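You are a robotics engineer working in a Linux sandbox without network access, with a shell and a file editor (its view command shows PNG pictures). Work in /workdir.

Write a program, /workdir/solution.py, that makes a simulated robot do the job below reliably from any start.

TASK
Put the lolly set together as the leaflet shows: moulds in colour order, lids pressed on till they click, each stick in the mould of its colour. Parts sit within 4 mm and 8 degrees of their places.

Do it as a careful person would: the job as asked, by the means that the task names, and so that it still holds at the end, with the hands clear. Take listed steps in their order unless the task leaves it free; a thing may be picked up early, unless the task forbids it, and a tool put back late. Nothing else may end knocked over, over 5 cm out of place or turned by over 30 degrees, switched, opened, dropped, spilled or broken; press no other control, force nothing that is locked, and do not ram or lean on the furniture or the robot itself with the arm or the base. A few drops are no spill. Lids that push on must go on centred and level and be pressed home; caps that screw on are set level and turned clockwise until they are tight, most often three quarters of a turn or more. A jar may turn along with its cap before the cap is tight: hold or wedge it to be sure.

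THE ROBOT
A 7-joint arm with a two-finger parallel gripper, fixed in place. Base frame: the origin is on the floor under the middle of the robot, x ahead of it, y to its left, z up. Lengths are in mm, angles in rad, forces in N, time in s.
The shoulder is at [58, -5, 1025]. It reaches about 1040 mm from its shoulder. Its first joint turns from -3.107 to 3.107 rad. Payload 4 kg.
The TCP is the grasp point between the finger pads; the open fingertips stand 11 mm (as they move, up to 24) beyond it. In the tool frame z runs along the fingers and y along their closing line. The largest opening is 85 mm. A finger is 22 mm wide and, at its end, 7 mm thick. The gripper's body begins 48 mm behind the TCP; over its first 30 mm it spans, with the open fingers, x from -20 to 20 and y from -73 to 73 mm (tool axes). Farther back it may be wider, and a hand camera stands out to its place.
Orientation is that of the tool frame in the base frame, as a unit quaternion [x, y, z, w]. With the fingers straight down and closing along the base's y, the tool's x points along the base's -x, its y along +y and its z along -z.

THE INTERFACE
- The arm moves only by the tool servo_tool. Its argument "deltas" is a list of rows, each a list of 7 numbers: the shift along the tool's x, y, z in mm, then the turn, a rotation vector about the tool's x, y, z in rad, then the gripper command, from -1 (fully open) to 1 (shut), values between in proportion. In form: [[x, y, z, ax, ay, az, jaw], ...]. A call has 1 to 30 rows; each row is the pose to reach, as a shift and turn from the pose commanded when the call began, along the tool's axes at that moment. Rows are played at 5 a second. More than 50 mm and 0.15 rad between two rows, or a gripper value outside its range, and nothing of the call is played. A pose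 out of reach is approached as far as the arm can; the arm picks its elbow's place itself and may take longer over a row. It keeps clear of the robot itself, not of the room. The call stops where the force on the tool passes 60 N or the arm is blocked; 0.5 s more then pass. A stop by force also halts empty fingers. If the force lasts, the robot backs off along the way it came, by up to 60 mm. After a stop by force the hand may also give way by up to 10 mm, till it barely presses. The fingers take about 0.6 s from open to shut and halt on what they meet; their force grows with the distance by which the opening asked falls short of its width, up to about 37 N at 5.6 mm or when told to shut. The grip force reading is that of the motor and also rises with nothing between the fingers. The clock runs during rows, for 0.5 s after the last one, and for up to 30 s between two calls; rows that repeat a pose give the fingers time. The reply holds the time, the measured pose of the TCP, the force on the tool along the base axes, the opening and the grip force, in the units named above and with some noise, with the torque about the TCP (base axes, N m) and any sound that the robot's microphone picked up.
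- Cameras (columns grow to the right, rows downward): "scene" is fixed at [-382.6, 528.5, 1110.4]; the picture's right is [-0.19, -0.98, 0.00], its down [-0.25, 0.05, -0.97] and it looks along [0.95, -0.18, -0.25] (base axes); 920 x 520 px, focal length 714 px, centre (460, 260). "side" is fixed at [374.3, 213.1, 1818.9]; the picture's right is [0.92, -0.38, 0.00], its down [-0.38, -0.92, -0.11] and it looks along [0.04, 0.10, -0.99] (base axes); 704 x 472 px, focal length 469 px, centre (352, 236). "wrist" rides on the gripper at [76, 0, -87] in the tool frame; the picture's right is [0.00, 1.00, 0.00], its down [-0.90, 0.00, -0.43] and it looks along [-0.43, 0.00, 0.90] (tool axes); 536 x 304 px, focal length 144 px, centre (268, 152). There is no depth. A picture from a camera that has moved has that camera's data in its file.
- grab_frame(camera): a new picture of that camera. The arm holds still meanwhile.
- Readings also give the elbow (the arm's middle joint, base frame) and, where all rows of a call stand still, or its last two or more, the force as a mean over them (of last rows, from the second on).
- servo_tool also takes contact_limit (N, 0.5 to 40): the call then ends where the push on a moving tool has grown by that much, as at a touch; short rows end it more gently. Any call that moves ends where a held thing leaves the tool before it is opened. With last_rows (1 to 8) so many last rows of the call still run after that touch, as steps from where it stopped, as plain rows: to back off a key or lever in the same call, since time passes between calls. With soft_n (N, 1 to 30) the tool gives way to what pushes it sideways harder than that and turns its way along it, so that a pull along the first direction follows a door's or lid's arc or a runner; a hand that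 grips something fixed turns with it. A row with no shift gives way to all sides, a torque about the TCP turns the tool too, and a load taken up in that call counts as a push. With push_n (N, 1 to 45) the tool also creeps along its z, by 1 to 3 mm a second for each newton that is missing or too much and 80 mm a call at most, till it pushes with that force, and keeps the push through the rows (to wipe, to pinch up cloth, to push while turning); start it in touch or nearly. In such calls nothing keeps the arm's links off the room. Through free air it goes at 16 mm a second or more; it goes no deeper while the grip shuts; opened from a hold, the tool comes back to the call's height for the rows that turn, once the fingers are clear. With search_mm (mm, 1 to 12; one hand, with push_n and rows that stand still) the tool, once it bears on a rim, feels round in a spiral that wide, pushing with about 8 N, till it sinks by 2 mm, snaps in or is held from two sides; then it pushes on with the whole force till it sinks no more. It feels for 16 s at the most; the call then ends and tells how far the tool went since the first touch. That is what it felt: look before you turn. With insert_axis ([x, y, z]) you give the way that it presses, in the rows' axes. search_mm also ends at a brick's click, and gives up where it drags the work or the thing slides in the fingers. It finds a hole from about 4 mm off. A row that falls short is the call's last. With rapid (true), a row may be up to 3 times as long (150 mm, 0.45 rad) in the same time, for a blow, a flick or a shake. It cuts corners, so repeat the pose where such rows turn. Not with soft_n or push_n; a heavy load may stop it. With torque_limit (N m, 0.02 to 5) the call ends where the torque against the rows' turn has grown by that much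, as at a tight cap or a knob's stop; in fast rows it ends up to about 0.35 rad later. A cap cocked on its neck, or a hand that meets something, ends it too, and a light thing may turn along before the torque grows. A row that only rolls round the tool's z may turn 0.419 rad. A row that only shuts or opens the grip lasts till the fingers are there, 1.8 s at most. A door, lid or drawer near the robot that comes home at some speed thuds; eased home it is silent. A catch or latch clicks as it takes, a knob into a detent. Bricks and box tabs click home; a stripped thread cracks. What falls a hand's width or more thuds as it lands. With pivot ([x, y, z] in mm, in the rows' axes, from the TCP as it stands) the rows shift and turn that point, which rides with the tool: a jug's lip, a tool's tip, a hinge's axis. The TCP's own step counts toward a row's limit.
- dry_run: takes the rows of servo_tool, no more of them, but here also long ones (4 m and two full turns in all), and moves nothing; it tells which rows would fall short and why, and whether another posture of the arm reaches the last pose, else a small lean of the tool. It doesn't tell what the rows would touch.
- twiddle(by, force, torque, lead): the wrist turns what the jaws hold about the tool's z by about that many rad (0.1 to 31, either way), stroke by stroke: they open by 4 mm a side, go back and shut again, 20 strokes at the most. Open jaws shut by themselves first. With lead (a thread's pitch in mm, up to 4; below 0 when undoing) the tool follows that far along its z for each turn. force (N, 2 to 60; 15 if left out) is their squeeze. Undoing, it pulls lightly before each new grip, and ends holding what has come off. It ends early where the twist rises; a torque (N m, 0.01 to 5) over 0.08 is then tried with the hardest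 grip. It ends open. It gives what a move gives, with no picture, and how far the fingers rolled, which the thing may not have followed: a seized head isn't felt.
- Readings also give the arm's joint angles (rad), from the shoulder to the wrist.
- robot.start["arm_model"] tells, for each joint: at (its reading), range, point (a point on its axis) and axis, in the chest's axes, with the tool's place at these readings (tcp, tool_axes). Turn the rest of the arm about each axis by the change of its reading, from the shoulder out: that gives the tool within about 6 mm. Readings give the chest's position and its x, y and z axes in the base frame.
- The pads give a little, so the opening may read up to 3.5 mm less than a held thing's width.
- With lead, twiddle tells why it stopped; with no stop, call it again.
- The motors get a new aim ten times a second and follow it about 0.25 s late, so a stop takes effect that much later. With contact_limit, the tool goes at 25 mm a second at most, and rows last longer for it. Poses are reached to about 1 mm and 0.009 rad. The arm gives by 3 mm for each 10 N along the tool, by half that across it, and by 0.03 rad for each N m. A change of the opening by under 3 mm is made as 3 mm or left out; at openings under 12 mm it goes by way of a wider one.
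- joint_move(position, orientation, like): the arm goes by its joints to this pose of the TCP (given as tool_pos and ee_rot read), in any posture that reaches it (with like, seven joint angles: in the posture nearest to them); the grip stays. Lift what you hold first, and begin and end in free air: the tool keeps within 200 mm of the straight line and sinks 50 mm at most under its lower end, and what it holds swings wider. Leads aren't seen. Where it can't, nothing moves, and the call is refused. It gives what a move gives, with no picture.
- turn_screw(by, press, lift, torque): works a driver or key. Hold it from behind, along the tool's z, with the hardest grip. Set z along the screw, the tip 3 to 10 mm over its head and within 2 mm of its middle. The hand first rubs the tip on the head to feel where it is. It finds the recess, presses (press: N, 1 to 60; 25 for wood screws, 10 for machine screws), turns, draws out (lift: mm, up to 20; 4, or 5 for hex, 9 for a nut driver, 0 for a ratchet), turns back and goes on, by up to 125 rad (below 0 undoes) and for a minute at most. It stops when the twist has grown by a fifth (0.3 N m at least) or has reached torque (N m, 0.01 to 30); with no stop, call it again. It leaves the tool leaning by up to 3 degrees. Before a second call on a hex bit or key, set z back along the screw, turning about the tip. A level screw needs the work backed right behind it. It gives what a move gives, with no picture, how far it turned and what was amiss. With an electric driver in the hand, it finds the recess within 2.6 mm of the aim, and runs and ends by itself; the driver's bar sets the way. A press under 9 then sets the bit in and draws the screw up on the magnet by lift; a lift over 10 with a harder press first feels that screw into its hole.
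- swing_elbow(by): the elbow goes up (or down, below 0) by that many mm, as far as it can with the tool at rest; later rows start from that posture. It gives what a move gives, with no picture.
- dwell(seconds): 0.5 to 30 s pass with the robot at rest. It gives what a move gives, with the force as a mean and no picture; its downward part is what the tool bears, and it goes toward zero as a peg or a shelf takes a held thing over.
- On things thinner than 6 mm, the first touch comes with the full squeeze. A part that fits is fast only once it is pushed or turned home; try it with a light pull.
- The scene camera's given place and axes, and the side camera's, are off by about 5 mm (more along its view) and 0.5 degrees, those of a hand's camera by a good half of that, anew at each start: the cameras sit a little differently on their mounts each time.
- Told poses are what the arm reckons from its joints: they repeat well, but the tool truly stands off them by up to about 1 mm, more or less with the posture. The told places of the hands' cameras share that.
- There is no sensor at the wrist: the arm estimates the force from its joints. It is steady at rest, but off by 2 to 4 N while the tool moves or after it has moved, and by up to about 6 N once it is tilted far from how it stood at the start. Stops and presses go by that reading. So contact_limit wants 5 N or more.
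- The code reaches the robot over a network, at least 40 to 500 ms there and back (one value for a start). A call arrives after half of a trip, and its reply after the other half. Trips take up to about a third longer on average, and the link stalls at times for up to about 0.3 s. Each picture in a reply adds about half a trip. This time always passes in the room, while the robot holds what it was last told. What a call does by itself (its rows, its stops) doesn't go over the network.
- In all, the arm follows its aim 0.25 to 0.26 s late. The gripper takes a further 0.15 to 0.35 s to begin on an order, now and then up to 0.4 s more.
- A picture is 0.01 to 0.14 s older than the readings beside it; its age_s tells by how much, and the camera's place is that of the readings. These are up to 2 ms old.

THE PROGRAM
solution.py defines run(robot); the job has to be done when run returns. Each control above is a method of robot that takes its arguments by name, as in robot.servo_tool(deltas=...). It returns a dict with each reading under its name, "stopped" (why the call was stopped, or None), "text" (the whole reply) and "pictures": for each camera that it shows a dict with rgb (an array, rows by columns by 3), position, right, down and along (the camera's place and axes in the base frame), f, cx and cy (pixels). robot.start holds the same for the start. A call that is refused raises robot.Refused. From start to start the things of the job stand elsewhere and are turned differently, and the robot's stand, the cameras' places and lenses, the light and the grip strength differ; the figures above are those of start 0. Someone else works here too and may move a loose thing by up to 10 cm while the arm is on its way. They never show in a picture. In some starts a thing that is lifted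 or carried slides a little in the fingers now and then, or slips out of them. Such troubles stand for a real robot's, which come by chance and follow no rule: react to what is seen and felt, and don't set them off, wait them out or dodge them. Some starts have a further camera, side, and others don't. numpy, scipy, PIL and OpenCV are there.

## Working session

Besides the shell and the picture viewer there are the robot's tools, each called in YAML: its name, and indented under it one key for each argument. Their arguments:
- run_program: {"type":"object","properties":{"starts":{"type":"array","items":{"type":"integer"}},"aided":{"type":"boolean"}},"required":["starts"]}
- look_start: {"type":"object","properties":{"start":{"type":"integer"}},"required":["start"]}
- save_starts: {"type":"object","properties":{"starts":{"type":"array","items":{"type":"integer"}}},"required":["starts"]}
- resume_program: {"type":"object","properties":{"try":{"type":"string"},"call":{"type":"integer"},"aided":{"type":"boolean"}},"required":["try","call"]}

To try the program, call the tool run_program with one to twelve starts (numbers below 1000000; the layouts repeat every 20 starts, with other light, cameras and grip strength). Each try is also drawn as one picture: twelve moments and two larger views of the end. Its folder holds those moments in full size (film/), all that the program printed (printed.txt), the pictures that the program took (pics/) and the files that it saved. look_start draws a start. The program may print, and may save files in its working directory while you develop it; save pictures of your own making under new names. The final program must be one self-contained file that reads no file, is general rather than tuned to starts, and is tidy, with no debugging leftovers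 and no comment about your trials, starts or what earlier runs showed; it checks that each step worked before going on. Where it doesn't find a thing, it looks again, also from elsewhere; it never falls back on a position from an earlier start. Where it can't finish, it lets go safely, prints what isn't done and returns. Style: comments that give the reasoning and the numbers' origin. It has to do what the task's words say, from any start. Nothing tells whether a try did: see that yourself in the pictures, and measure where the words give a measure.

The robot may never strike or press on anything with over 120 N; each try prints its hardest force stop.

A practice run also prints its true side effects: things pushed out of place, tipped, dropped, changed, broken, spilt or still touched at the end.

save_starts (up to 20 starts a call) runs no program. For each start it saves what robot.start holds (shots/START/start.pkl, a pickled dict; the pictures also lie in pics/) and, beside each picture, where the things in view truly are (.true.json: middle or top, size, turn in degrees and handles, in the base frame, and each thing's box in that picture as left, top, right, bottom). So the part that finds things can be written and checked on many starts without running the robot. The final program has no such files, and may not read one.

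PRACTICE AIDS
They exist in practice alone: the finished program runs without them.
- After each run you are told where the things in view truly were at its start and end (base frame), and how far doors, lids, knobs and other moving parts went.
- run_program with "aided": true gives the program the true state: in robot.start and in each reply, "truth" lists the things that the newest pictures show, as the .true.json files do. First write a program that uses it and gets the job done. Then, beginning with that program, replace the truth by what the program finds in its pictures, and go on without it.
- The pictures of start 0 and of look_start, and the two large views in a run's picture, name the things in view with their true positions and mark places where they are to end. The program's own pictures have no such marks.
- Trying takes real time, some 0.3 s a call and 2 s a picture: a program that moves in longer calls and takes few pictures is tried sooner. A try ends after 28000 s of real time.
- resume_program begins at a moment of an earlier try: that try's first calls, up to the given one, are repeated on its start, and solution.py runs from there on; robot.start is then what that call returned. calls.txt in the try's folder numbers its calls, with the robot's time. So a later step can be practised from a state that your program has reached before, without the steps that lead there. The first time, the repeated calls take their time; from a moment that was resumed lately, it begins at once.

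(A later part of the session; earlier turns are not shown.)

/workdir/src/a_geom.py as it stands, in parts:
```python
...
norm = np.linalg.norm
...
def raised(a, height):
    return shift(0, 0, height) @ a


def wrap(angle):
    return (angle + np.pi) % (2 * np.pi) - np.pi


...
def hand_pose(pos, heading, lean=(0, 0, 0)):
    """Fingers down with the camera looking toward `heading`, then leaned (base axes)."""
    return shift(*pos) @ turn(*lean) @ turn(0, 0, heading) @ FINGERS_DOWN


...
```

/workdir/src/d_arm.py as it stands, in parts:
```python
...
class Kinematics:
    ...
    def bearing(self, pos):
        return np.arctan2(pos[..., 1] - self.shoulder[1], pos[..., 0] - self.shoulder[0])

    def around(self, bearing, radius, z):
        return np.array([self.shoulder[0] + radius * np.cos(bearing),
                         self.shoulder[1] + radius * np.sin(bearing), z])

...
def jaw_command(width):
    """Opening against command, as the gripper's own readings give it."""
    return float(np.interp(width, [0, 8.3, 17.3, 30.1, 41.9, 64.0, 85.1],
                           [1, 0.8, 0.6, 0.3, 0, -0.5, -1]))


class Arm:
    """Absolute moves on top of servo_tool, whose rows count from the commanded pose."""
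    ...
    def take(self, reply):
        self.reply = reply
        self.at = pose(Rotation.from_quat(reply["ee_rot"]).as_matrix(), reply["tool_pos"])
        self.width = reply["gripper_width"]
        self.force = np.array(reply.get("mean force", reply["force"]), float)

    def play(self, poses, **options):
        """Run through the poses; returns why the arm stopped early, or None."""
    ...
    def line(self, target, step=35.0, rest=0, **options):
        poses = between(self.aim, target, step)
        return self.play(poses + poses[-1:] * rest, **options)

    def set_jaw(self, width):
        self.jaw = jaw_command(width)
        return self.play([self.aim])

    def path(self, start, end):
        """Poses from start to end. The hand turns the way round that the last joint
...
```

```bash
cd /workdir && ls && cat src/a_geom.py src/b_shapes.py
```

```text
crop.py
dev.py
ex1.py
ex2.py
ex3.py
lib0.py
pics
runs
sheet.py
shots
solution.py
src
start0
summ.py
t_cal.py
t_col.py
t_dim.py
t_ortho.py
v
import cv2
import numpy as np
from scipy import ndimage
from scipy.spatial import ConvexHull
from scipy.spatial.transform import Rotation

# ----------------------------------------------------------------------------
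# Poses: 4 x 4 matrices, in mm and rad
# ----------------------------------------------------------------------------

UP = np.array([0.0, 0.0, 1.0])
norm = np.linalg.norm


def pose(rot=None, pos=(0, 0, 0)):
    out = np.eye(4)
    if rot is not None:
        out[:3, :3] = rot
    out[:3, 3] = pos
    return out


def shift(x, y, z):
    return pose(pos=(x, y, z))


def turn(x, y, z):
    return pose(cv2.Rodrigues(np.array([x, y, z], float))[0])


def nudge(six):
    """The pose made of a shift (first three) and a rotation vector (last three)."""
    return pose(cv2.Rodrigues(np.array(six[3:6], float))[0], six[:3])


def rotvec(a):
    return Rotation.from_matrix(a[:3, :3]).as_rotvec()


def inverse(a):
    return pose(a[:3, :3].T, -a[:3, :3].T @ a[:3, 3])


def carry(a, points):
    return np.asarray(points, float) @ a[:3, :3].T + a[:3, 3]


def raised(a, height):
    return shift(0, 0, height) @ a


def wrap(angle):
    return (angle + np.pi) % (2 * np.pi) - np.pi


def yaw_of(a):
    return np.arctan2(a[1, 0], a[0, 0])


def tilt_of(a):
    return np.arccos(np.clip(a[2, 2], -1, 1))


def flat_pose(x, y, z, yaw):
    return shift(x, y, z) @ turn(0, 0, yaw)


HALF_TURN = turn(0, 0, np.pi)
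FINGERS_DOWN = turn(0, np.pi, 0)


def hand_pose(pos, heading, lean=(0, 0, 0)):
    """Fingers down with the camera looking toward `heading`, then leaned (base axes)."""
    return shift(*pos) @ turn(*lean) @ turn(0, 0, heading) @ FINGERS_DOWN


def heading_and_lean(tool):
    """The reverse of hand_pose."""
    axis = np.cross(-UP, tool[:3, 2])
    lean = axis / max(norm(axis), 1e-9) * np.arctan2(norm(axis), -tool[2, 2])
    return yaw_of(turn(*-lean) @ tool @ FINGERS_DOWN), lean


# ----------------------------------------------------------------------------
# Shapes. Sizes are measured from close pictures of the set and of the hand.
# A part's origin is its middle, x is its thin way, y its wide way, z up.
# ----------------------------------------------------------------------------

def box(x, y, z):
    """Corners of the box with these three (low, high) ranges."""
    return np.array([(a, b, c) for a in x for b in y for c in z], float)


def both(half):
    return (-half, half)


def ring(half_x, half_y, radius, z):
    """A level rectangle with rounded corners."""
    points = []
    for k, (sx, sy) in enumerate(((1, 1), (-1, 1), (-1, -1), (1, -1))):
        for angle in np.pi / 2 * (k + np.array([0, 0.5, 1] if radius else [0])):
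            points.append((sx * (half_x - radius) + radius * np.cos(angle),
                           sy * (half_y - radius) + radius * np.sin(angle), z))
    return np.array(points)


class Solid:
    """A convex body: its corners, face planes, and edges with both faces' normals."""

    def __init__(self, *corners):
        self.corners = np.vstack(corners)
        hull = ConvexHull(self.corners)
        self.planes = np.unique(hull.equations.round(4), axis=0)
        self.middle = self.corners.mean(0)
        self.radius = norm(self.corners - self.middle, axis=1).max()
        self.triangles = self.corners[hull.simplices]
        self.edges = []
        for face, neighbours in enumerate(hull.neighbors):
            for opposite, other in enumerate(neighbours):
                one, two = hull.equations[face, :3], hull.equations[other, :3]
                if other > face and one @ two < 0.999:
                    self.edges.append((*np.delete(self.triangles[face], opposite, 0), one, two))

    def distance(self, points):
        """Signed distance; a little short beyond edges, which errs on the safe side."""
        return (points @ self.planes[:, :3].T + self.planes[:, 3]).max(-1)

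    def hides(self, eye, points):
        """Whether the sight line from the eye to each point runs through the body."""
        gap = self.planes[:, :3] @ eye + self.planes[:, 3] + 0.15  # its own edges stay in sight
        rate = (points - eye) @ self.planes[:, :3].T
        meet = -gap / np.where(abs(rate) < 1e-9, 1e-9, rate)
        enter = np.where(rate < 0, meet, 0).max(1)
        return enter < np.minimum(np.where(rate >= 0, meet, 1).min(1), 1)

    def skin(self, spacing):
        """Points spread over the surface, corners and edges first."""
        points = [self.corners]
        for a, b, _, _ in self.edges:
            points.append(np.linspace(a, b, int(norm(b - a) / spacing) + 2))
        for a, b, c in self.triangles:
            n = int(max(norm(b - a), norm(c - a)) / spacing) + 2
            points.append([a + (b - a) * i / n + (c - a) * j / n for i in range(n) for j in range(n - i)])
        points = np.vstack(points)
        keep = np.unique(np.round(points / spacing), axis=0, return_index=True)[1]
        return np.vstack([self.corners, points[keep]])


class Shape:
    """Convex bodies, and points along their edges for matching with pictures.
    Marks are closed outlines (points, normal) on a face whose inside looks dark."""

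    def __init__(self, solids, marks=(), spacing=3.0, creases=True):
        self.solids = solids
        self.corners = np.vstack([s.corners for s in solids])
        self.radius = norm(self.corners, axis=1).max()
        lines = [(a, b, one, two, s.middle, creases and one @ two < 0.3, False)
                 for s in solids for a, b, one, two in s.edges]
        for outline, normal in marks:
            lines += [(a, b, normal, normal, outline.mean(0), True, True)
                      for a, b in zip(outline, np.roll(outline, 1, 0))]
        rows = []
        for a, b, *rest in lines:
            count = int(round(norm(b - a) / spacing))
            rows += [(a + (b - a) * (k + 0.5) / count, (b - a) / norm(b - a), *rest) for k in range(count)]
        (self.points, self.along, self.face1, self.face2, self.inside,
         self.crease, self.mark) = (np.array(column) for column in zip(*rows))

    def distance(self, points):
        return np.min([s.distance(points) for s in self.solids], axis=0)


def mould_shape(top=(12.0, 24.0), foot=(9.0, 20.0), radius=3.0, wall=1.6):
    body = Solid(ring(*top, radius, 45), ring(*foot, radius, -45))
    return Shape([body], [(ring(top[0] - wall, top[1] - wall, radius - wall, 45), UP)], creases=False)


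def lid_shape(half=(14.5, 26.5), slot=(1.6, 5.6), height=7.0):
    return Shape([Solid(box(both(half[0]), both(half[1]), both(height)))],
                 [(ring(*slot, 0, height), UP)], spacing=2.5)


def stick_shape(grip=(6.0, 10.0), radius=2.5, neck=10.0, blade=(1.2, 5.0), end=52.5):
    handle = Solid(*[ring(grip[0] - r, grip[1] - r, radius - r * 0.6, z) for r, z in
                     ((1.5, end), (0, end - radius), (0, neck + radius), (1.5, neck))])
    return Shape([handle, Solid(box(both(blade[0]), both(blade[1]), (-end, neck)))],
                 spacing=2.5, creases=False)


def rack_shape(length=135.0, top=34.0, sheet=2.0, base=40.0, floor=3.0, pitch=52.0, hole=(11.7, 23.7), height=33.0):
    plates = [box(both(length), both(top), (height - sheet, height)), box(both(length), both(base), (-height, floor - height))]
    plates += [box((s * length, s * (length - sheet)), both(top), (floor - height, height - sheet)) for s in (-1, 1)]
    holes = [(ring(*hole, 0, height) + [pitch * k, 0, 0], UP) for k in range(-2, 3)]
    return Shape([Solid(p) for p in plates], holes, spacing=6.0)


def fingertip(width):
    """How far the fingertips stand beyond the TCP: they swing on 57 mm links."""
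    return 23.9 - 0.94 * (57.15 - np.sqrt(57.15 ** 2 - (width / 2 - 5) ** 2))


def hand_solids(width):
    """The hand in the tool frame. The first two bodies are the pads."""
    half, tip = width / 2, fingertip(width)
    side = [
        np.vstack([box(both(11), (half, half + 7.5), (tip - 38, tip - 3)),
                   box(both(8), (half, half + 7.5), (tip - 3, tip))]),
        box(both(8), (half + 7, half + 14.5), (tip - 45, tip - 6)),
        np.vstack([box(both(15), (half + 1, half + 15), (tip - 39, tip - 50)),
                   box(both(15), (half + 20, half + 35), (tip - 47, tip - 55)),
                   box(both(19.5), (8, 58 + 0.42 * half), (-72, -100)),
                   box(both(19.5), (half - 2, half + 10), (tip - 52, tip - 60))])]
    bodies = [corners * [1, s, 1] for corners in side for s in (1, -1)]
    bodies += [np.vstack([box(both(19), both(23), (-48, -50)), box(both(22), both(45), (-82, -100))]),
               np.vstack([ring(30, 45, 25, -92), ring(45, 45, 44, -115), ring(47, 47, 46, -340)]),
               box((20, 104), both(19), (-132, -80)),      # the hand camera on its bracket
               box((20, 88), both(48), (-195, -155))]      # the arm's own camera housing
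    return [Solid(corners) for corners in bodies]
```

```bash
cd /workdir && cat src/c_vision.py src/d_arm.py
```

```text
# ----------------------------------------------------------------------------
# Pictures of the hand camera, and matching shapes to them
# ----------------------------------------------------------------------------

# Left to right in the leaflet, with the rack's dark badge at the front.
COLOURS = ("red", "orange", "yellow", "green", "blue")
# Hue range (degrees) and least saturation. Wood has hue 33 and saturation 0.3 to 0.5.
HUES = {"red": (-20, 15, 0.42), "orange": (15, 38, 0.58), "yellow": (41, 68, 0.36),
        "green": (80, 150, 0.28), "blue": (200, 235, 0.36)}
GREY, WOOD, HAND = 5, 6, 7


def white_balance(rgb):
    """Gains that make the many near-grey things of the room grey."""
    pixels, gain = rgb[::2, ::2].reshape(-1, 3).astype(float), np.ones(3)
    pixels = pixels[(pixels.max(1) > 80) & (pixels.max(1) < 245)]
    for limit in (0.25, 0.15, 0.1, 0.07):
        now = pixels * gain
        mean = pixels[np.ptp(now, axis=1) < limit * now.max(1)].mean(0)
        gain = mean.mean() / mean
    return gain


class View:
    """One picture, each pixel labelled, with the poses of camera and tool."""

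    def __init__(self, picture, tool, width, gain, mount=np.eye(4)):
        self.tool, self.width = tool, width
        self.told = pose(np.array([picture[k] for k in ("right", "down", "along")]).T, picture["position"])
        self.focal, self.centre = picture["f"], np.array([picture["cx"], picture["cy"]]) - 0.5
        rgb = (picture["rgb"] * gain).astype(np.float32)
        self.size = np.array(rgb.shape[1::-1])
        self.whiteness = rgb.min(2)
        smooth = cv2.GaussianBlur(rgb, (0, 0), 0.6)
        # Brightness, red against green, yellow against blue.
        self.tones = smooth @ np.array([[0.58, 0.71, 0.41], [0.58, -0.71, 0.41], [0.58, 0, -0.82]], np.float32)
        hue, saturation, value = cv2.split(cv2.cvtColor(smooth / 255, cv2.COLOR_RGB2HSV))
        hue = (hue + 30) % 360 - 30
        self.label = np.full(hue.shape, GREY, np.uint8)
        self.label[(hue > 15) & (hue < 50) & (saturation > 0.17)] = WOOD
        for index, colour in enumerate(COLOURS):
            low, high, least = HUES[colour]
            self.label[(hue >= low) & (hue < high) & (saturation > least) & (value * saturation > 0.06)] = index
        self.hand = hand_solids(width)[:7]  # the rest of it is behind the camera
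        self.set_mount(mount)

    def set_mount(self, mount):
        """`mount` is how the camera really sits, against where it is said to be."""
        self.eye = self.told @ mount
        self.back = inverse(self.eye)
        covered = np.zeros(self.label.shape, np.uint8)
        for solid in self.hand:
            outline = self.pixels(carry(self.tool, solid.corners))
            cv2.fillConvexPoly(covered, cv2.convexHull(np.round(outline).astype(np.int32)), 1)
        self.open_label = np.where(cv2.dilate(covered, np.ones((5, 5))) > 0, HAND, self.label).astype(np.uint8)

    def project(self, local):
        return local[..., :2] / np.maximum(local[..., 2:], 5.0) * self.focal + self.centre

    def pixels(self, points):
        return self.project(carry(self.back, points))

    def labels(self, points):
        """The label at each point's pixel; HAND where the hand or the frame hides it."""
        uv = np.clip(np.round(self.pixels(points)), -1, self.size).astype(np.int32) + 1
        return np.pad(self.open_label, 1, constant_values=HAND)[uv[..., 1], uv[..., 0]]

    def on_plane(self, uv, height):
        """Where the pixels' sight lines meet a level plane."""
        rays = np.c_[(np.asarray(uv) - self.centre) / self.focal, np.ones(len(uv))] @ self.eye[:3, :3].T
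        return self.eye[:3, 3] + rays * ((height - self.eye[2, 3]) / np.minimum(rays[:, 2:], -1e-3))


def sample(image, uv, how=cv2.INTER_LINEAR):
    return cv2.remap(image, uv.astype(np.float32), None, how, borderMode=cv2.BORDER_REPLICATE)


def hidden(eye, points, bodies):
    """Which points are behind any of the (pose, solids) bodies."""
    result = np.zeros(len(points), bool)
    if not len(points):
        return result
    middle = points.mean(0)
    spread, ray = norm(points - middle, axis=1).max(), middle - eye
    for place, solids in bodies:
        back = inverse(place)
        for solid in solids:
            centre = carry(place, solid.middle) - eye
            nearest = ray * np.clip(centre @ ray / (ray @ ray), 0, 1)
            if norm(centre - nearest) < solid.radius + spread:
                result |= solid.hides(carry(back, eye), carry(back, points))
    return result


def find_edges(shape, label, view, place, others, reach):
    """For each edge point in sight, the likeliest edge across it within `reach` pixels.
    Returns the points, their image normals, the edges' pixels, strengths and weights."""
    eye = view.eye[:3, 3]
    sight = carry(inverse(place), eye) - shape.points
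    sight /= norm(sight, axis=1)[:, None]
    one, two = (sight * shape.face1).sum(1), (sight * shape.face2).sum(1)
    outline = one * two < 0
    index = np.flatnonzero(outline | (shape.crease & (np.minimum(one, two) > 0.15)))
    local = view.back @ place
    uv = view.project(carry(local, shape.points[index]))
    keep = ((uv > 3) & (uv < view.size - 4)).all(1) & (carry(local, shape.points[index])[:, 2] > 25)
    keep &= ~hidden(eye, carry(place, shape.points[index]),
                    [(place, shape.solids), (view.tool, view.hand), *others])
    index, uv = index[keep], uv[keep]
    if len(index) < 3:
        return None
    along = view.project(carry(local, shape.points[index] + shape.along[index])) - uv
    scale = np.maximum(norm(along, axis=1), 1e-6)
    along /= scale[:, None]
    normal = along[:, ::-1] * [1, -1]
    normal *= np.where(((uv - view.project(carry(local, shape.inside[index]))) * normal).sum(1) < 0, -1, 1)[:, None]

    steps = np.arange(-np.ceil(reach) - 2, np.ceil(reach) + 2.1, 0.5)
    line = uv[:, None] + normal[:, None] * steps[:, None]
    profile = sum(sample(view.tones, line + along[:, None] * side) for side in (-1, 0, 1)) / 3
    slope = profile[:, 2:] - profile[:, :-2]
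    coloured, mark = label < GREY, shape.mark[index, None]
    # Shadows and highlights hug a coloured thing's outline, so go mostly by colour there.
    strength = norm(slope * [0.4 if coloured else 1, 1.5, 1.5], axis=2)
    strength = np.where(mark, np.maximum(slope[..., 0], 0), strength)
    own = (sample(view.label, line, cv2.INTER_NEAREST) == label).astype(float)
    inner = (own[:, :-6] + own[:, 1:-5]) / 2
    outer = (own[:, 6:] + own[:, 5:-1]) / 2
    gate = 0.2 + 0.8 * inner * (np.where(mark, 1, 1 - outer) if coloured else 1)
    left, middle, right = strength[:, 1:-3], strength[:, 2:-2], strength[:, 3:-1]
    steps = steps[3:-3]
    merit = np.where((middle >= left) & (middle > right), np.sqrt(middle) * gate, 0) * np.exp(-(steps / reach) ** 2)
    best = np.arange(len(index)), merit.argmax(1)
    bend = np.minimum(left[best] - 2 * middle[best] + right[best], -1e-6)
    offset = steps[best[1]] + 0.25 * np.clip((left[best] - right[best]) / bend, -1, 1)
    # Grain gives slopes up to about 4 grey levels a pixel; 14 is a plain edge.
    firm = np.clip((middle[best] - 4) / 10, 0, 1) * gate[best] * (merit[best] > 0)
    return shape.points[index], normal, uv + normal * offset[:, None], firm, np.minimum(scale, 1.0)


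class Fit:
    """Moves a shape until its edges lie on those of the pictures.

    `place(x, view)` gives the shape's pose for the numbers x, which start at 0 and
    are expected within `spread`. `support` is the share of edges that were met.
    """

    def __init__(self, shape, label, views, place, spread, others=(), reaches=(4, 3, 2, 1.5, 1.2)):
        spread = np.array(spread, float)
        self.x, self.support, self.seen, self.sigma = np.zeros(len(spread)), 0.0, 0.0, spread
        for reach in reaches:
            found = [(v, find_edges(shape, label, v, place(self.x, v), others, reach)) for v in views]
            found = [(v, edges) for v, edges in found if edges]
            if not found:
                return
            firm, weight = (np.concatenate([edges[k] for _, edges in found]) for k in (3, 4))

            def misses(x):
                return np.concatenate([
                    ((v.project(carry(v.back @ place(x, v), points)) - target) * normal).sum(1)
                    for v, (points, normal, target, _, _) in found])

            miss = misses(self.x)
            slopes = np.array([(misses(self.x + step) - miss) * 100 for step in np.diag(spread / 100)]).T
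            move = np.zeros(len(spread))
            for width in (reach, reach / 2, reach / 3):
                # Neighbouring points err together, so each counts as good to 0.7 pixel only.
                trust = firm * weight / (1 + ((miss + slopes @ move) / width) ** 2) ** 2 / 0.7 ** 2
                normal_matrix = slopes.T @ (slopes * trust[:, None]) + np.eye(len(spread))
                move = -np.linalg.solve(normal_matrix, slopes.T @ (trust * miss) + self.x / spread)
            self.x = self.x + move * spread
            self.miss = miss + slopes @ move
            self.seen = weight.sum()
            self.support = (firm * weight * np.exp(-(self.miss / 0.8) ** 2)).sum() / self.seen
            self.sigma = np.sqrt(np.diag(np.linalg.inv(normal_matrix))) * spread


def fit_pose(shape, label, views, start, spread, others=(), reaches=(4, 3, 2, 1.5, 1.2)):
    """Fit a thing at rest. `spread` is (sideways, height, tilt, yaw), in the base's axes."""
    def place(x, _=None):
        return shift(*start[:3, 3]) @ nudge(x) @ pose(start[:3, :3])

    side, height, tilt, yaw = spread
    fit = Fit(shape, label, views, place, (side, side, height, tilt, tilt, yaw), others, reaches)
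    fit.pose = place(fit.x)
    return fit


# ----------------------------------------------------------------------------
# The arm
# ----------------------------------------------------------------------------

class Trouble(Exception):
    """A step did not go as planned; the caller looks again and tries anew."""


class Kinematics:
    """The arm with its elbow up, which is how it likes to stand."""

    def __init__(self, start):
        model = start["arm_model"]
        points = np.array(model["point"], float)
        self.shoulder = np.array(start["chest position"]) + [*points[0, :2], points[1, 2]]
        self.upper = norm(points[3] - points[1])
        self.fore = norm(points[5] - points[3])
        self.hand = norm(np.array(model["tcp"]) - points[5])

    def bearing(self, pos):
        return np.arctan2(pos[..., 1] - self.shoulder[1], pos[..., 0] - self.shoulder[0])

    def around(self, bearing, radius, z):
        return np.array([self.shoulder[0] + radius * np.cos(bearing),
                         self.shoulder[1] + radius * np.sin(bearing), z])

    def posture(self, tools):
        """Length left to stretch, bend of the wrist and its roll, for one pose or many."""
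        fingers = tools[..., :3, 2]
        wrist = tools[..., :3, 3] - self.hand * fingers - self.shoulder
        span, level = norm(wrist, axis=-1), norm(wrist[..., :2], axis=-1)
        at_wrist = np.arccos(np.clip(
            (self.fore ** 2 + span ** 2 - self.upper ** 2) / (2 * self.fore * span), -1, 1))
        slope = np.arctan2(wrist[..., 2], level) - at_wrist
        forearm = np.stack([wrist[..., 0] / level * np.cos(slope),
                            wrist[..., 1] / level * np.cos(slope), np.sin(slope)], -1)
        bend = np.arccos(np.clip((forearm * fingers).sum(-1), -1, 1))
        hinge = np.cross(fingers, forearm)
        roll = -np.arctan2((hinge * tools[..., :3, 0]).sum(-1), (hinge * tools[..., :3, 1]).sum(-1))
        return self.upper + self.fore - span, bend, roll

    def reaches(self, tools, spare=12.0):
        """The wrist bends to 2.04 rad and rolls to 3.05; keep off both, off the
        straight wrist, and off the tightly folded elbow."""
        slack, bend, roll = self.posture(tools)
        return (slack > spare) & (slack < 420) & (bend > 0.4) & (bend < 1.95) & (abs(roll) < 2.75)


def jaw_command(width):
    """Opening against command, as the gripper's own readings give it."""
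    return float(np.interp(width, [0, 8.3, 17.3, 30.1, 41.9, 64.0, 85.1],
                           [1, 0.8, 0.6, 0.3, 0, -0.5, -1]))


class Arm:
    """Absolute moves on top of servo_tool, whose rows count from the commanded pose."""

    def __init__(self, robot):
        self.robot = robot
        self.kin = Kinematics(robot.start)
        self.take(robot.start)
        self.aim = self.at.copy()
        self.jaw = jaw_command(self.width)

    def take(self, reply):
        self.reply = reply
        self.at = pose(Rotation.from_quat(reply["ee_rot"]).as_matrix(), reply["tool_pos"])
        self.width = reply["gripper_width"]
        self.force = np.array(reply.get("mean force", reply["force"]), float)

    def play(self, poses, **options):
        """Run through the poses; returns why the arm stopped early, or None."""
        poses = list(poses)
        while poses:
            back, rows = inverse(self.aim), []
            for target in poses[:30]:
                step = back @ target
                if rows and norm(rotvec(step)) > 2.8:  # a rotation vector flips at pi
                    break
                rows.append([*step[:3, 3], *rotvec(step), self.jaw])
            self.take(self.robot.servo_tool(deltas=np.array(rows).tolist(), **options))
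            line = [self.aim] + poses[:len(rows)]
            poses = poses[len(rows):]
            if "out of reach" in self.reply["text"]:
                self.aim = self.at.copy()
                return "out of reach"
            if self.reply["stopped"]:
                self.aim = self.stop_on(line) if "row's line" in self.reply["stopped"] else self.at.copy()
                return self.reply["stopped"]
            self.aim = line[-1]
        return None

    def stop_on(self, line):
        """After a touch the commanded pose lies on the rows' line, beside the tool."""
        fine = [p for a, b in zip(line, line[1:]) for p in between(a, b, 0.2, 0.01)]
        return min(fine, key=lambda p: norm(p[:3, 3] - self.at[:3, 3]))

    def line(self, target, step=35.0, rest=0, **options):
        poses = between(self.aim, target, step)
        return self.play(poses + poses[-1:] * rest, **options)

    def set_jaw(self, width):
        self.jaw = jaw_command(width)
        return self.play([self.aim])

    def path(self, start, end):
        """Poses from start to end. The hand turns the way round that the last joint
        allows, and is drawn in toward the robot wherever the line would overstretch it."""
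        kin = self.kin
        (head0, lean0), (head1, lean1) = heading_and_lean(start), heading_and_lean(end)
        roll0, roll1 = kin.posture(start)[2], kin.posture(end)[2]
        if abs(roll0) > 2.3:  # near its ends only the joint itself tells which end it is
            joint = self.reply["joint angles"][6]
            roll0 = joint + wrap(roll0 - joint)
        rough = roll1 - roll0 + wrap(kin.bearing(end[:3, 3]) - kin.bearing(start[:3, 3]))
        swing = rough + wrap(head1 - head0 - rough)
        count = int(max(norm(end[:3, 3] - start[:3, 3]) / 40,
                        np.hypot(swing, norm(lean1 - lean0)) / 0.135)) + 1
        poses = [start]
        for s in np.arange(1, count + 1) / count:
            here = hand_pose(start[:3, 3] * (1 - s) + end[:3, 3] * s, head0 + swing * s,
                             lean0 * (1 - s) + lean1 * s)
            for _ in range(60 if s < 1 else 0):
                slack, bend, _ = kin.posture(here)
                if slack > 12 and bend < 1.95:
                    break
                bearing = kin.bearing(here[:3, 3])
                here = shift(-4 * np.cos(bearing), -4 * np.sin(bearing), 0) @ here
            poses += between(poses[-1], here, 45.0, 0.145)
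        return poses[1:]


def between(start, end, step=35.0, angle=0.13):
    """Even steps from start (left out) to end; the rows' limits are 50 mm and 0.15 rad."""
    delta = inverse(start) @ end
    six = np.r_[delta[:3, 3], rotvec(delta)]
    count = int(max(norm(six[:3]) / step, norm(six[3:]) / angle) - 1e-6) + 1
    return [start @ nudge(six * k / count) for k in range(1, count + 1)]
```

```bash
cd /workdir && cat dev.py t_cal.py t_dim.py ex3.py
```

```text
import pickle,glob,sys,os,time
def load(*mods):
    src=''.join(open(f'/workdir/src/{m}.py').read() for m in mods) if mods else ''.join(open(f).read() for f in sorted(glob.glob('/workdir/src/*.py')))
    open('/tmp/_sol.py','w').write(src); sys.path.insert(0,'/tmp'); sys.modules.pop('_sol',None); sys.dont_write_bytecode=True
    import _sol; return _sol
def things(shots):
    th={}
    for s in shots:
        for t in s['truth'] or []: th[(t['name'],tuple(t['centre']))]=t
    return list(th.values())
import numpy as np
np.set_printoptions(precision=2,suppress=True,linewidth=200)
import cv2
def views_of(S,shots,mode='cam'):
    g=np.mean([S.white_balance(s['pic']['rgb']) for s in shots[:3]],0)
    vs=[S.View(s['pic'],s['at'],s['w'],g) for s in shots]
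    for v,s in zip(vs,shots): v.raw=s['pic']['rgb']; v.tag=s.get('tag')
    return vs
def tpose(S,t): return S.flat_pose(*t['centre'],np.radians(t['yaw']))
def overlay(S,v,items,k=4,pad=14,size=None):
    im=cv2.resize(v.raw[:,:,::-1],None,fx=k,fy=k,interpolation=cv2.INTER_CUBIC); pts=[]
    for shape,label,T,*o in items:
        e=S.find_edges(shape,label,v,T,o[0] if o else (),1.2)
        pts.append(v.pixels(S.carry(T,shape.corners)))
        if not e: continue
        uv=v.pixels(S.carry(T,e[0]))
        for a,b,f in zip(uv,e[2],e[3]):
            cv2.circle(im,tuple(int(x) for x in (a+.5)*k),1,(255,0,255) if f>0.3 and np.linalg.norm(a-b)<0.7 else (255,255,0),-1)
    pts=np.vstack(pts)
    if size:
        c=((pts.min(0)+pts.max(0))/2*k); return cv2.getRectSubPix(im,size,(float(np.clip(c[0],0,im.shape[1])),float(np.clip(c[1],0,im.shape[0]))))
    return im
def grid(ims,c,f='v/a.jpg'):
    ims=list(ims)
    while len(ims)%c: ims.append(ims[0]*0)
    cv2.imwrite('/workdir/'+f,np.vstack([np.hstack(ims[i:i+c]) for i in range(0,len(ims),c)]))
from dev import *; S=load('a_geom','b_shapes','c_vision')
E0=S.pose(np.array([[0,-.9028,-.4301],[1,0,0],[0,-.4301,.9028]]),[76.3,0,-86.7])
from scipy.optimize import least_squares
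def calib(vs,T0,shape):
    M=np.eye(4)
    for it,re in enumerate(((7,5,4,3),(2,1.5,1.2))):
        def place(x,v): 
            return v.eye@S.inverse(S.nudge(x[4:]))@v.back@T0@S.flat_pose(*x[:4])
        f=S.Fit(shape,S.GREY,vs,place,[4,4,3,.03,3,3,4,.006,.006,.006],reaches=re)
        M=M@S.nudge(f.x[4:]); T0=T0@S.flat_pose(*f.x[:4])
        for v in vs: v.set_mount(M)
    return M,T0,f
if __name__=='__main__':
  for fn in sorted(glob.glob('runs/00[56]*/shots.pkl')):
    sh=pickle.load(open(fn,'rb')); th=things(sh); rk=[t for t in th if 'rack' in t['name']][0]
    for mode in ('cam','tool'):
        vs=views_of(S,sh)
        if mode=='tool':
            for v,s in zip(vs,sh): v.told=s.get('after',s['at'])@E0; v.set_mount(np.eye(4))
        t=time.time(); M,T,f=calib(vs,tpose(S,rk),S.rack_shape())
        print(fn[9:16],mode,M[:3,3],S.rotvec(M)*1000,T[:3,3]-rk['centre'],'sup %.3f'%f.support,f.sigma[4:7],'%.1fs'%(time.time()-t))
        if mode=='cam' and 'start13' in fn:
            grid([overlay(S,v,[(S.rack_shape(),S.GREY,T)],3,size=(800,620)) for v in vs[-4:]],2)
            pal=np.array([[0,0,255],[0,128,255],[0,255,255],[0,200,0],[255,0,0],[160,160,160],[70,100,120],[0,0,0]],np.uint8)
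            grid([pal[v.open_label] for v in vs[:9]],3,'v/b.png')
from dev import *; S=load('a_geom','b_shapes','c_vision')
import importlib,t_cal; S=t_cal.S
def fit_dims(make,p0,cases,label_of=None,iters=3,step=0.05,free=(1,1,.004,.004),reach=1.5):
    """cases: list of [views,label,pose,others]; alternates pose fits and a joint step on dims (poses marginalised)."""
    p=np.array(p0,float); n=len(p)
    for it in range(iters):
        sh=make(p); alt=[make(p+np.eye(n)[i]*1e-3) for i in range(n)]
        from scipy.spatial import cKDTree
        dP=[(a.points[cKDTree(a.points).query(sh.points+0)[1]]-sh.points)/1e-3 for a in alt]
        dP=[np.where(np.abs(d).max(1,keepdims=True)>4,0,d) for d in dP]
        tree=cKDTree(sh.points)
        H=np.eye(n)*0.5; g=np.zeros(n); sup=[]
        for c in cases:
            vs,lab,T,others=c; f=S.fit_pose(sh,lab,vs,T,free,others,(2,1.5,1.2)); T2=f.pose; sup.append(f.support)
            if it==0: c[2]=T2
            Js=[];rs=[];ws=[]
            for v in vs:
                e=S.find_edges(sh,lab,v,T2,others,reach)
                if not e: continue
                P,N,tg,firm,w=e; idx=tree.query(P)[1]
                pr=lambda T,P:((v.pixels(S.carry(T,P))-tg)*N).sum(1)
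                r=pr(T2,P); J=[(pr(T2,P+d[idx]*.01)-r)/.01 for d in dP]
                sp=np.array([free[0],free[0],free[1],free[2],free[2],free[3]])
                J+=[(pr(S.shift(*T2[:3,3])@S.nudge(x*.01)@S.pose(T2[:3,:3]),P)-r)/.01 for x in np.diag(sp)]
                Js.append(np.array(J).T);rs.append(r);ws.append(firm*w/(1+(r/.7)**2)**2/.49)
            if not Js: continue
            J=np.vstack(Js);r=np.concatenate(rs);w=np.concatenate(ws)
            A=J.T@(J*w[:,None]);b=J.T@(w*r);A[n:,n:]+=np.eye(6); b[n:]+=f.x/sp
            K=A[:n,n:]@np.linalg.inv(A[n:,n:]);H+=A[:n,:n]-K@A[n:,:n];g+=b[:n]-K@b[n:]
        p=p-np.linalg.solve(H,g)*1.3
        print(p,'sup %.3f'%np.mean(sup))
    print('sigma',np.sqrt(np.diag(np.linalg.inv(H))))
    return p
if __name__=='__main__':
    cases=[];mc=[];lc=[];sc=[]
    for fn in sorted(glob.glob('runs/00[56]*/shots.pkl')):
        sh=pickle.load(open(fn,'rb')); th=things(sh); rk=[t for t in th if 'rack' in t['name']][0]
        vs=views_of(S,sh); M,T,f=t_cal.calib(vs,tpose(S,rk),S.rack_shape(base=37))
        cases+=[[[v],S.GREY,T,()] for v in vs[-4:]]
    fit_dims(lambda p:S.rack_shape(135,p[0],p[1],p[2],p[3],p[4],p[5:7],p[7]),[34,2,37,3,52,11.7,23.7,33],cases,iters=7,free=(2,2,.005,.005),reach=2)

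import pickle
def run(robot):
    a=Arm(robot); k=a.kin; shots=[]; tr=robot.start['truth']
    def shot(tag):
        r=robot.grab_frame(camera='wrist')
        at=a.at
        if tag=='rack': a.take(robot.dwell(seconds=0.5))
        shots.append(dict(tag=tag,pic=r['pictures']['wrist'],truth=r.get('truth'),at=at,after=a.at,w=a.width))
    def go(T):
        p=a.path(a.aim,T); s=a.play(p+p[-1:])
        if s: print('STOP',s)
    rack=[t for t in tr if t['name']=='lolly rack'] or [dict(centre=[480,350,773])]
    a0=0.72
    def view(b,r,z,lean):
        return hand_pose(k.around(b,r,z),b+np.pi,np.array([np.sin(b),-np.cos(b),0])*lean)
    a.line(raised(a.aim,max(0,1060-a.aim[2,3])))
    go(view(a0,450,1090,0.25)); 
    a.take(robot.swing_elbow(by=80)); shot('over')
    for b,r in ((-.6,440),(-.6,600),(0,520),(.55,580),(.55,420)):
        go(view(a0+b,r,985,0.2)); shot('survey')
    c=np.array([t for s in shots for t in s['truth'] if t['name']=='lolly rack'][0]['centre']); b=k.bearing(c)
    go(hand_pose([c[0],c[1],960],b+np.pi))
    for h,z in ((-2.2,930),(-0.75,890),(0.75,930),(2.2,890)):
        T=hand_pose([c[0],c[1],z],b+np.pi+h); go(T); shot('rack')
    print(np.round(k.posture(a.at),2),a.reply['joint angles'])
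    pickle.dump(shots,open('shots.pkl','wb'))
```

View /workdir/start0/pics/000_scene.png

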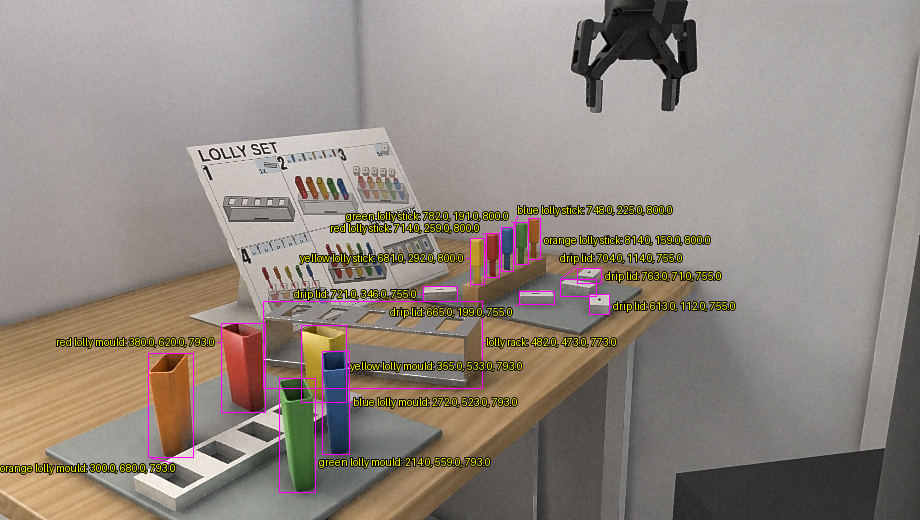

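View /workdir/start0/pics/000_side.png

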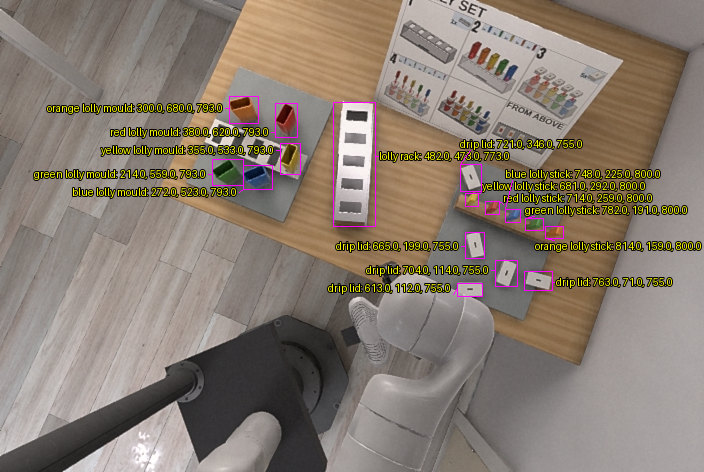

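```bash
cd /workdir && cat shots/0/pics/*side*.true.json | head -c 5000; ls shots/0 shots/0/pics; cat sheet.py crop.py
```

```text
{"time_s": 0.0, "things": [{"name": "lolly rack", "centre": [482.0, 473.0, 773.0], "size": [270.0, 80.0, 66.0], "yaw": -117.0, "tilt": 0, "foot_top_z": [740.0, 806.0], "box": [333, 102, 375, 226]}, {"name": "red lolly mould", "centre": [380.0, 620.0, 793.0], "size": [24.0, 48.0, 90.0], "yaw": -51.0, "tilt": 0, "foot_top_z": [748.0, 838.0], "box": [275, 103, 297, 137]}, {"name": "red lolly stick", "centre": [714.0, 259.0, 800.0], "size": [12.0, 20.0, 105.0], "yaw": -45.0, "tilt": 1, "foot_top_z": [748.0, 853.0], "box": [485, 201, 499, 214]}, {"name": "orange lolly mould", "centre": [300.0, 680.0, 793.0], "size": [24.0, 48.0, 90.0], "yaw": -98.0, "tilt": 0, "foot_top_z": [748.0, 838.0], "box": [229, 96, 258, 123]}, {"name": "orange lolly stick", "centre": [814.0, 159.0, 800.0], "size": [12.0, 20.0, 105.0], "yaw": -45.0, "tilt": 1, "foot_top_z": [748.0, 853.0], "box": [545, 226, 563, 238]}, {"name": "yellow lolly mould", "centre": [355.0, 533.0, 793.0], "size": [24.0, 48.0, 90.0], "yaw": -45.0, "tilt": 0, "foot_top_z": [748.0, 838.0], "box": [280, 143, 300, 174]}, {"name": "yellow lolly stick", "centre": [681.0, 292.0, 800.0], "size": [12.0, 20.0, 105.0], "yaw": -45.0, "tilt": 1, "foot_top_z": [748.0, 853.0], "box": [465, 193, 478, 206]}, {"name": "green lolly mould", "centre": [214.0, 559.0, 793.0], "size": [24.0, 48.0, 90.0], "yaw": -80.0, "tilt": 0, "foot_top_z": [748.0, 838.0], "box": [212, 159, 243, 185]}, {"name": "green lolly stick", "centre": [782.0, 191.0, 800.0], "size": [12.0, 20.0, 105.0], "yaw": -45.0, "tilt": 1, "foot_top_z": [748.0, 853.0], "box": [525, 218, 543, 230]}, {"name": "blue lolly mould", "centre": [272.0, 523.0, 793.0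], "size": [24.0, 48.0, 90.0], "yaw": -90.0, "tilt": 0, "foot_top_z": [748.0, 838.0], "box": [243, 165, 272, 189]}, {"name": "blue lolly stick", "centre": [748.0, 225.0, 800.0], "size": [12.0, 20.0, 105.0], "yaw": -45.0, "tilt": 1, "foot_top_z": [748.0, 853.0], "box": [505, 209, 520, 222]}, {"name": "drip lid", "centre": [721.0, 346.0, 755.0], "size": [29.0, 53.0, 14.0], "yaw": -4.0, "tilt": 0, "foot_top_z": [748.0, 762.0], "box": [460, 164, 481, 191]}, {"name": "drip lid", "centre": [613.0, 112.0, 755.0], "size": [29.0, 53.0, 14.0], "yaw": -113.0, "tilt": 0, "foot_top_z": [748.0, 762.0], "box": [457, 283, 482, 296]}, {"name": "drip lid", "centre": [665.0, 199.0, 755.0], "size": [29.0, 53.0, 14.0], "yaw": 168.0, "tilt": 0, "foot_top_z": [748.0, 762.0], "box": [465, 232, 484, 258]}, {"name": "drip lid", "centre": [704.0, 114.0, 755.0], "size": [29.0, 53.0, 14.0], "yaw": -45.0, "tilt": 0, "foot_top_z": [748.0, 762.0], "box": [495, 260, 517, 286]}, {"name": "drip lid", "centre": [763.0, 71.0, 755.0], "size": [29.0, 53.0, 14.0], "yaw": -128.0, "tilt": 0, "foot_top_z": [748.0, 762.0], "box": [524, 271, 552, 290]}]}shots/0:
pics
start.pkl

shots/0/pics:
000_scene.json
000_scene.png
000_scene.true.json
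000_side.json
000_side.png
000_side.true.json
000_wrist.json
000_wrist.png
000_wrist.true.json
import sys,cv2,numpy as np
# sheet.py out cols scale files...
o,c,s=sys.argv[1],int(sys.argv[2]),float(sys.argv[3]); ims=[]
for f in sys.argv[4:]:
    im=cv2.imread(f); im=cv2.resize(im,None,fx=s,fy=s,interpolation=cv2.INTER_CUBIC if s>1 else cv2.INTER_AREA)
    cv2.putText(im,f.split('/')[-1],(4,14),0,0.5,(0,0,255),1); ims.append(im)
h=max(i.shape[0] for i in ims); w=max(i.shape[1] for i in ims)
ims=[np.pad(i,((0,h-i.shape[0]),(0,w-i.shape[1]),(0,0))) for i in ims]
while len(ims)%c: ims.append(ims[0]*0)
cv2.imwrite(o,np.vstack([np.hstack(ims[i:i+c]) for i in range(0,len(ims),c)]))
import sys,cv2
f,x0,y0,x1,y1,s,o=sys.argv[1],*map(int,sys.argv[2:6]),float(sys.argv[6]),sys.argv[7]
im=cv2.imread(f)[y0:y1,x0:x1]
cv2.imwrite(o,cv2.resize(im,None,fx=s,fy=s,interpolation=cv2.INTER_CUBIC))
```

```bash
cd /workdir && cat > ex4.py <<'EOF'

import pickle
def run(robot):
    a=Arm(robot); k=a.kin; shots=[]; tr=robot.start['truth']; known={}
    def upd(t):
        for x in t or []:
            if x['name']!='drip lid': known[x['name']]=x
    upd(tr); lids=[t for t in tr if t['name']=='drip lid']
    def shot(tag,cam='wrist',show=None):
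        r=robot.grab_frame(camera=cam)
        if cam=='wrist': shots.append(dict(tag=tag,pic=r['pictures']['wrist'],truth=r.get('truth'),at=a.at,w=a.width))
        upd(r.get('truth'))
        if show: print('   ',tag,[(t['name'],t['centre'],t['yaw'],t['tilt']) for t in r['truth'] if show in t['name'] and norm(np.array(t['centre'])-a.at[:3,3])<130])
    def go(T):
        p=a.path(a.aim,T); s=a.play(p+p[-1:])
        if s: print('STOP',s)
    def say(tag): print(tag,'| z %.1f aim %.1f'%(a.at[2,3],a.aim[2,3]),a.at[:2,3].round(1),'F',a.force,'w',a.width,'|',a.reply['text'].split('\n')[0][:330])
    def down(pos,yaw):
        b=k.bearing(np.array(pos)); h=yaw if abs(wrap(yaw-b-np.pi))<np.pi/2 else yaw+np.pi
        return hand_pose(pos,h)
    def pick(t,z,w0,tag):
        T=down([*t['centre'][:2],z],np.radians(t['yaw']))
        a.jaw=jaw_command(w0); go(raised(T,960-z)); a.line(raised(T,60),rest=1); shot(tag+' above')
        a.line(T,step=15,rest=1); shot(tag+' around'); a.set_jaw(0); say(tag+' grip')
        a.line(raised(T,20),step=5); a.line(raised(T,960-z),rest=1); shot(tag+' held',show=tag)
    a.line(raised(a.aim,max(0,1060-a.aim[2,3])))
    b=0.72; go(hand_pose(k.around(b,450,1090),b+np.pi)); a.take(robot.swing_elbow(by=80)); shot('over')
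    rk=known['lolly rack']; ry=np.radians(rk['yaw']); c=rk['centre']
    pick(known['yellow lolly mould'],838-2,75,'mould')
    T=down([c[0],c[1],960],ry); go(T); shot('mould over'); a.line(raised(T,-50),rest=1); shot('mould near')
    print(a.line(raised(T,-135),step=5,contact_limit=8)); say('mould in'); shot('mould in',show='yellow lolly mould')
    a.set_jaw(70); a.line(raised(a.aim,60),rest=1); shot('mould left',show='yellow lolly mould'); a.line(T,rest=1)
    m=known['yellow lolly mould']; top=m['foot_top_z'][1]
    lid=min(lids,key=lambda t:norm(np.array(t['centre'][:2])))
    pick(lid,748+22,72,'lid')
    T=down([*m['centre'][:2],960],np.radians(m['yaw'])); go(T); a.line(raised(T,top+22+40-960),rest=1); shot('lid near'); a.line(raised(T,top+22+8-960),rest=1); shot('lid near2')
    print(a.line(raised(T,top+22-20-960),step=2,contact_limit=6)); say('lid touch'); shot('lid touch',show='lid'); shot('x','scene')
    for f in (10,20,30,45):
        print(a.play([a.aim]*10,push_n=f)); say('push %d'%f); print(a.reply['text']); shot('lid push',show='lid'); a.aim=a.at.copy()
        if 'click' in a.reply['text']: break
    a.set_jaw(72); say('open'); a.line(raised(a.aim,50),rest=1); shot('lid left',show='lid'); shot('x','scene'); a.line(T,rest=1)
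    pick(known['yellow lolly stick'],853+8,45,'stick'); shot('x','scene')
    go(raised(T,20)); a.line(raised(T,top+10+113+15-960),rest=1); shot('stick near'); shot('x','scene')
    print(a.line(raised(T,top+30-960),step=4,contact_limit=6)); say('stick touch'); shot('stick touch',show='yellow lolly stick'); shot('x','scene')
    print(a.play([a.aim]*10,push_n=12,search_mm=4)); say('search'); print(a.reply['text']); a.aim=a.at.copy(); shot('stick touch',show='yellow lolly stick')
    a.set_jaw(45); a.line(raised(a.aim,60),rest=1); shot('stick left',show='yellow lolly stick'); shot('x','scene')
    pickle.dump(shots,open('shots.pkl','wb'))
EOF
cat src/a_geom.py src/d_arm.py ex4.py > solution.py
```

```text
(no output)
```

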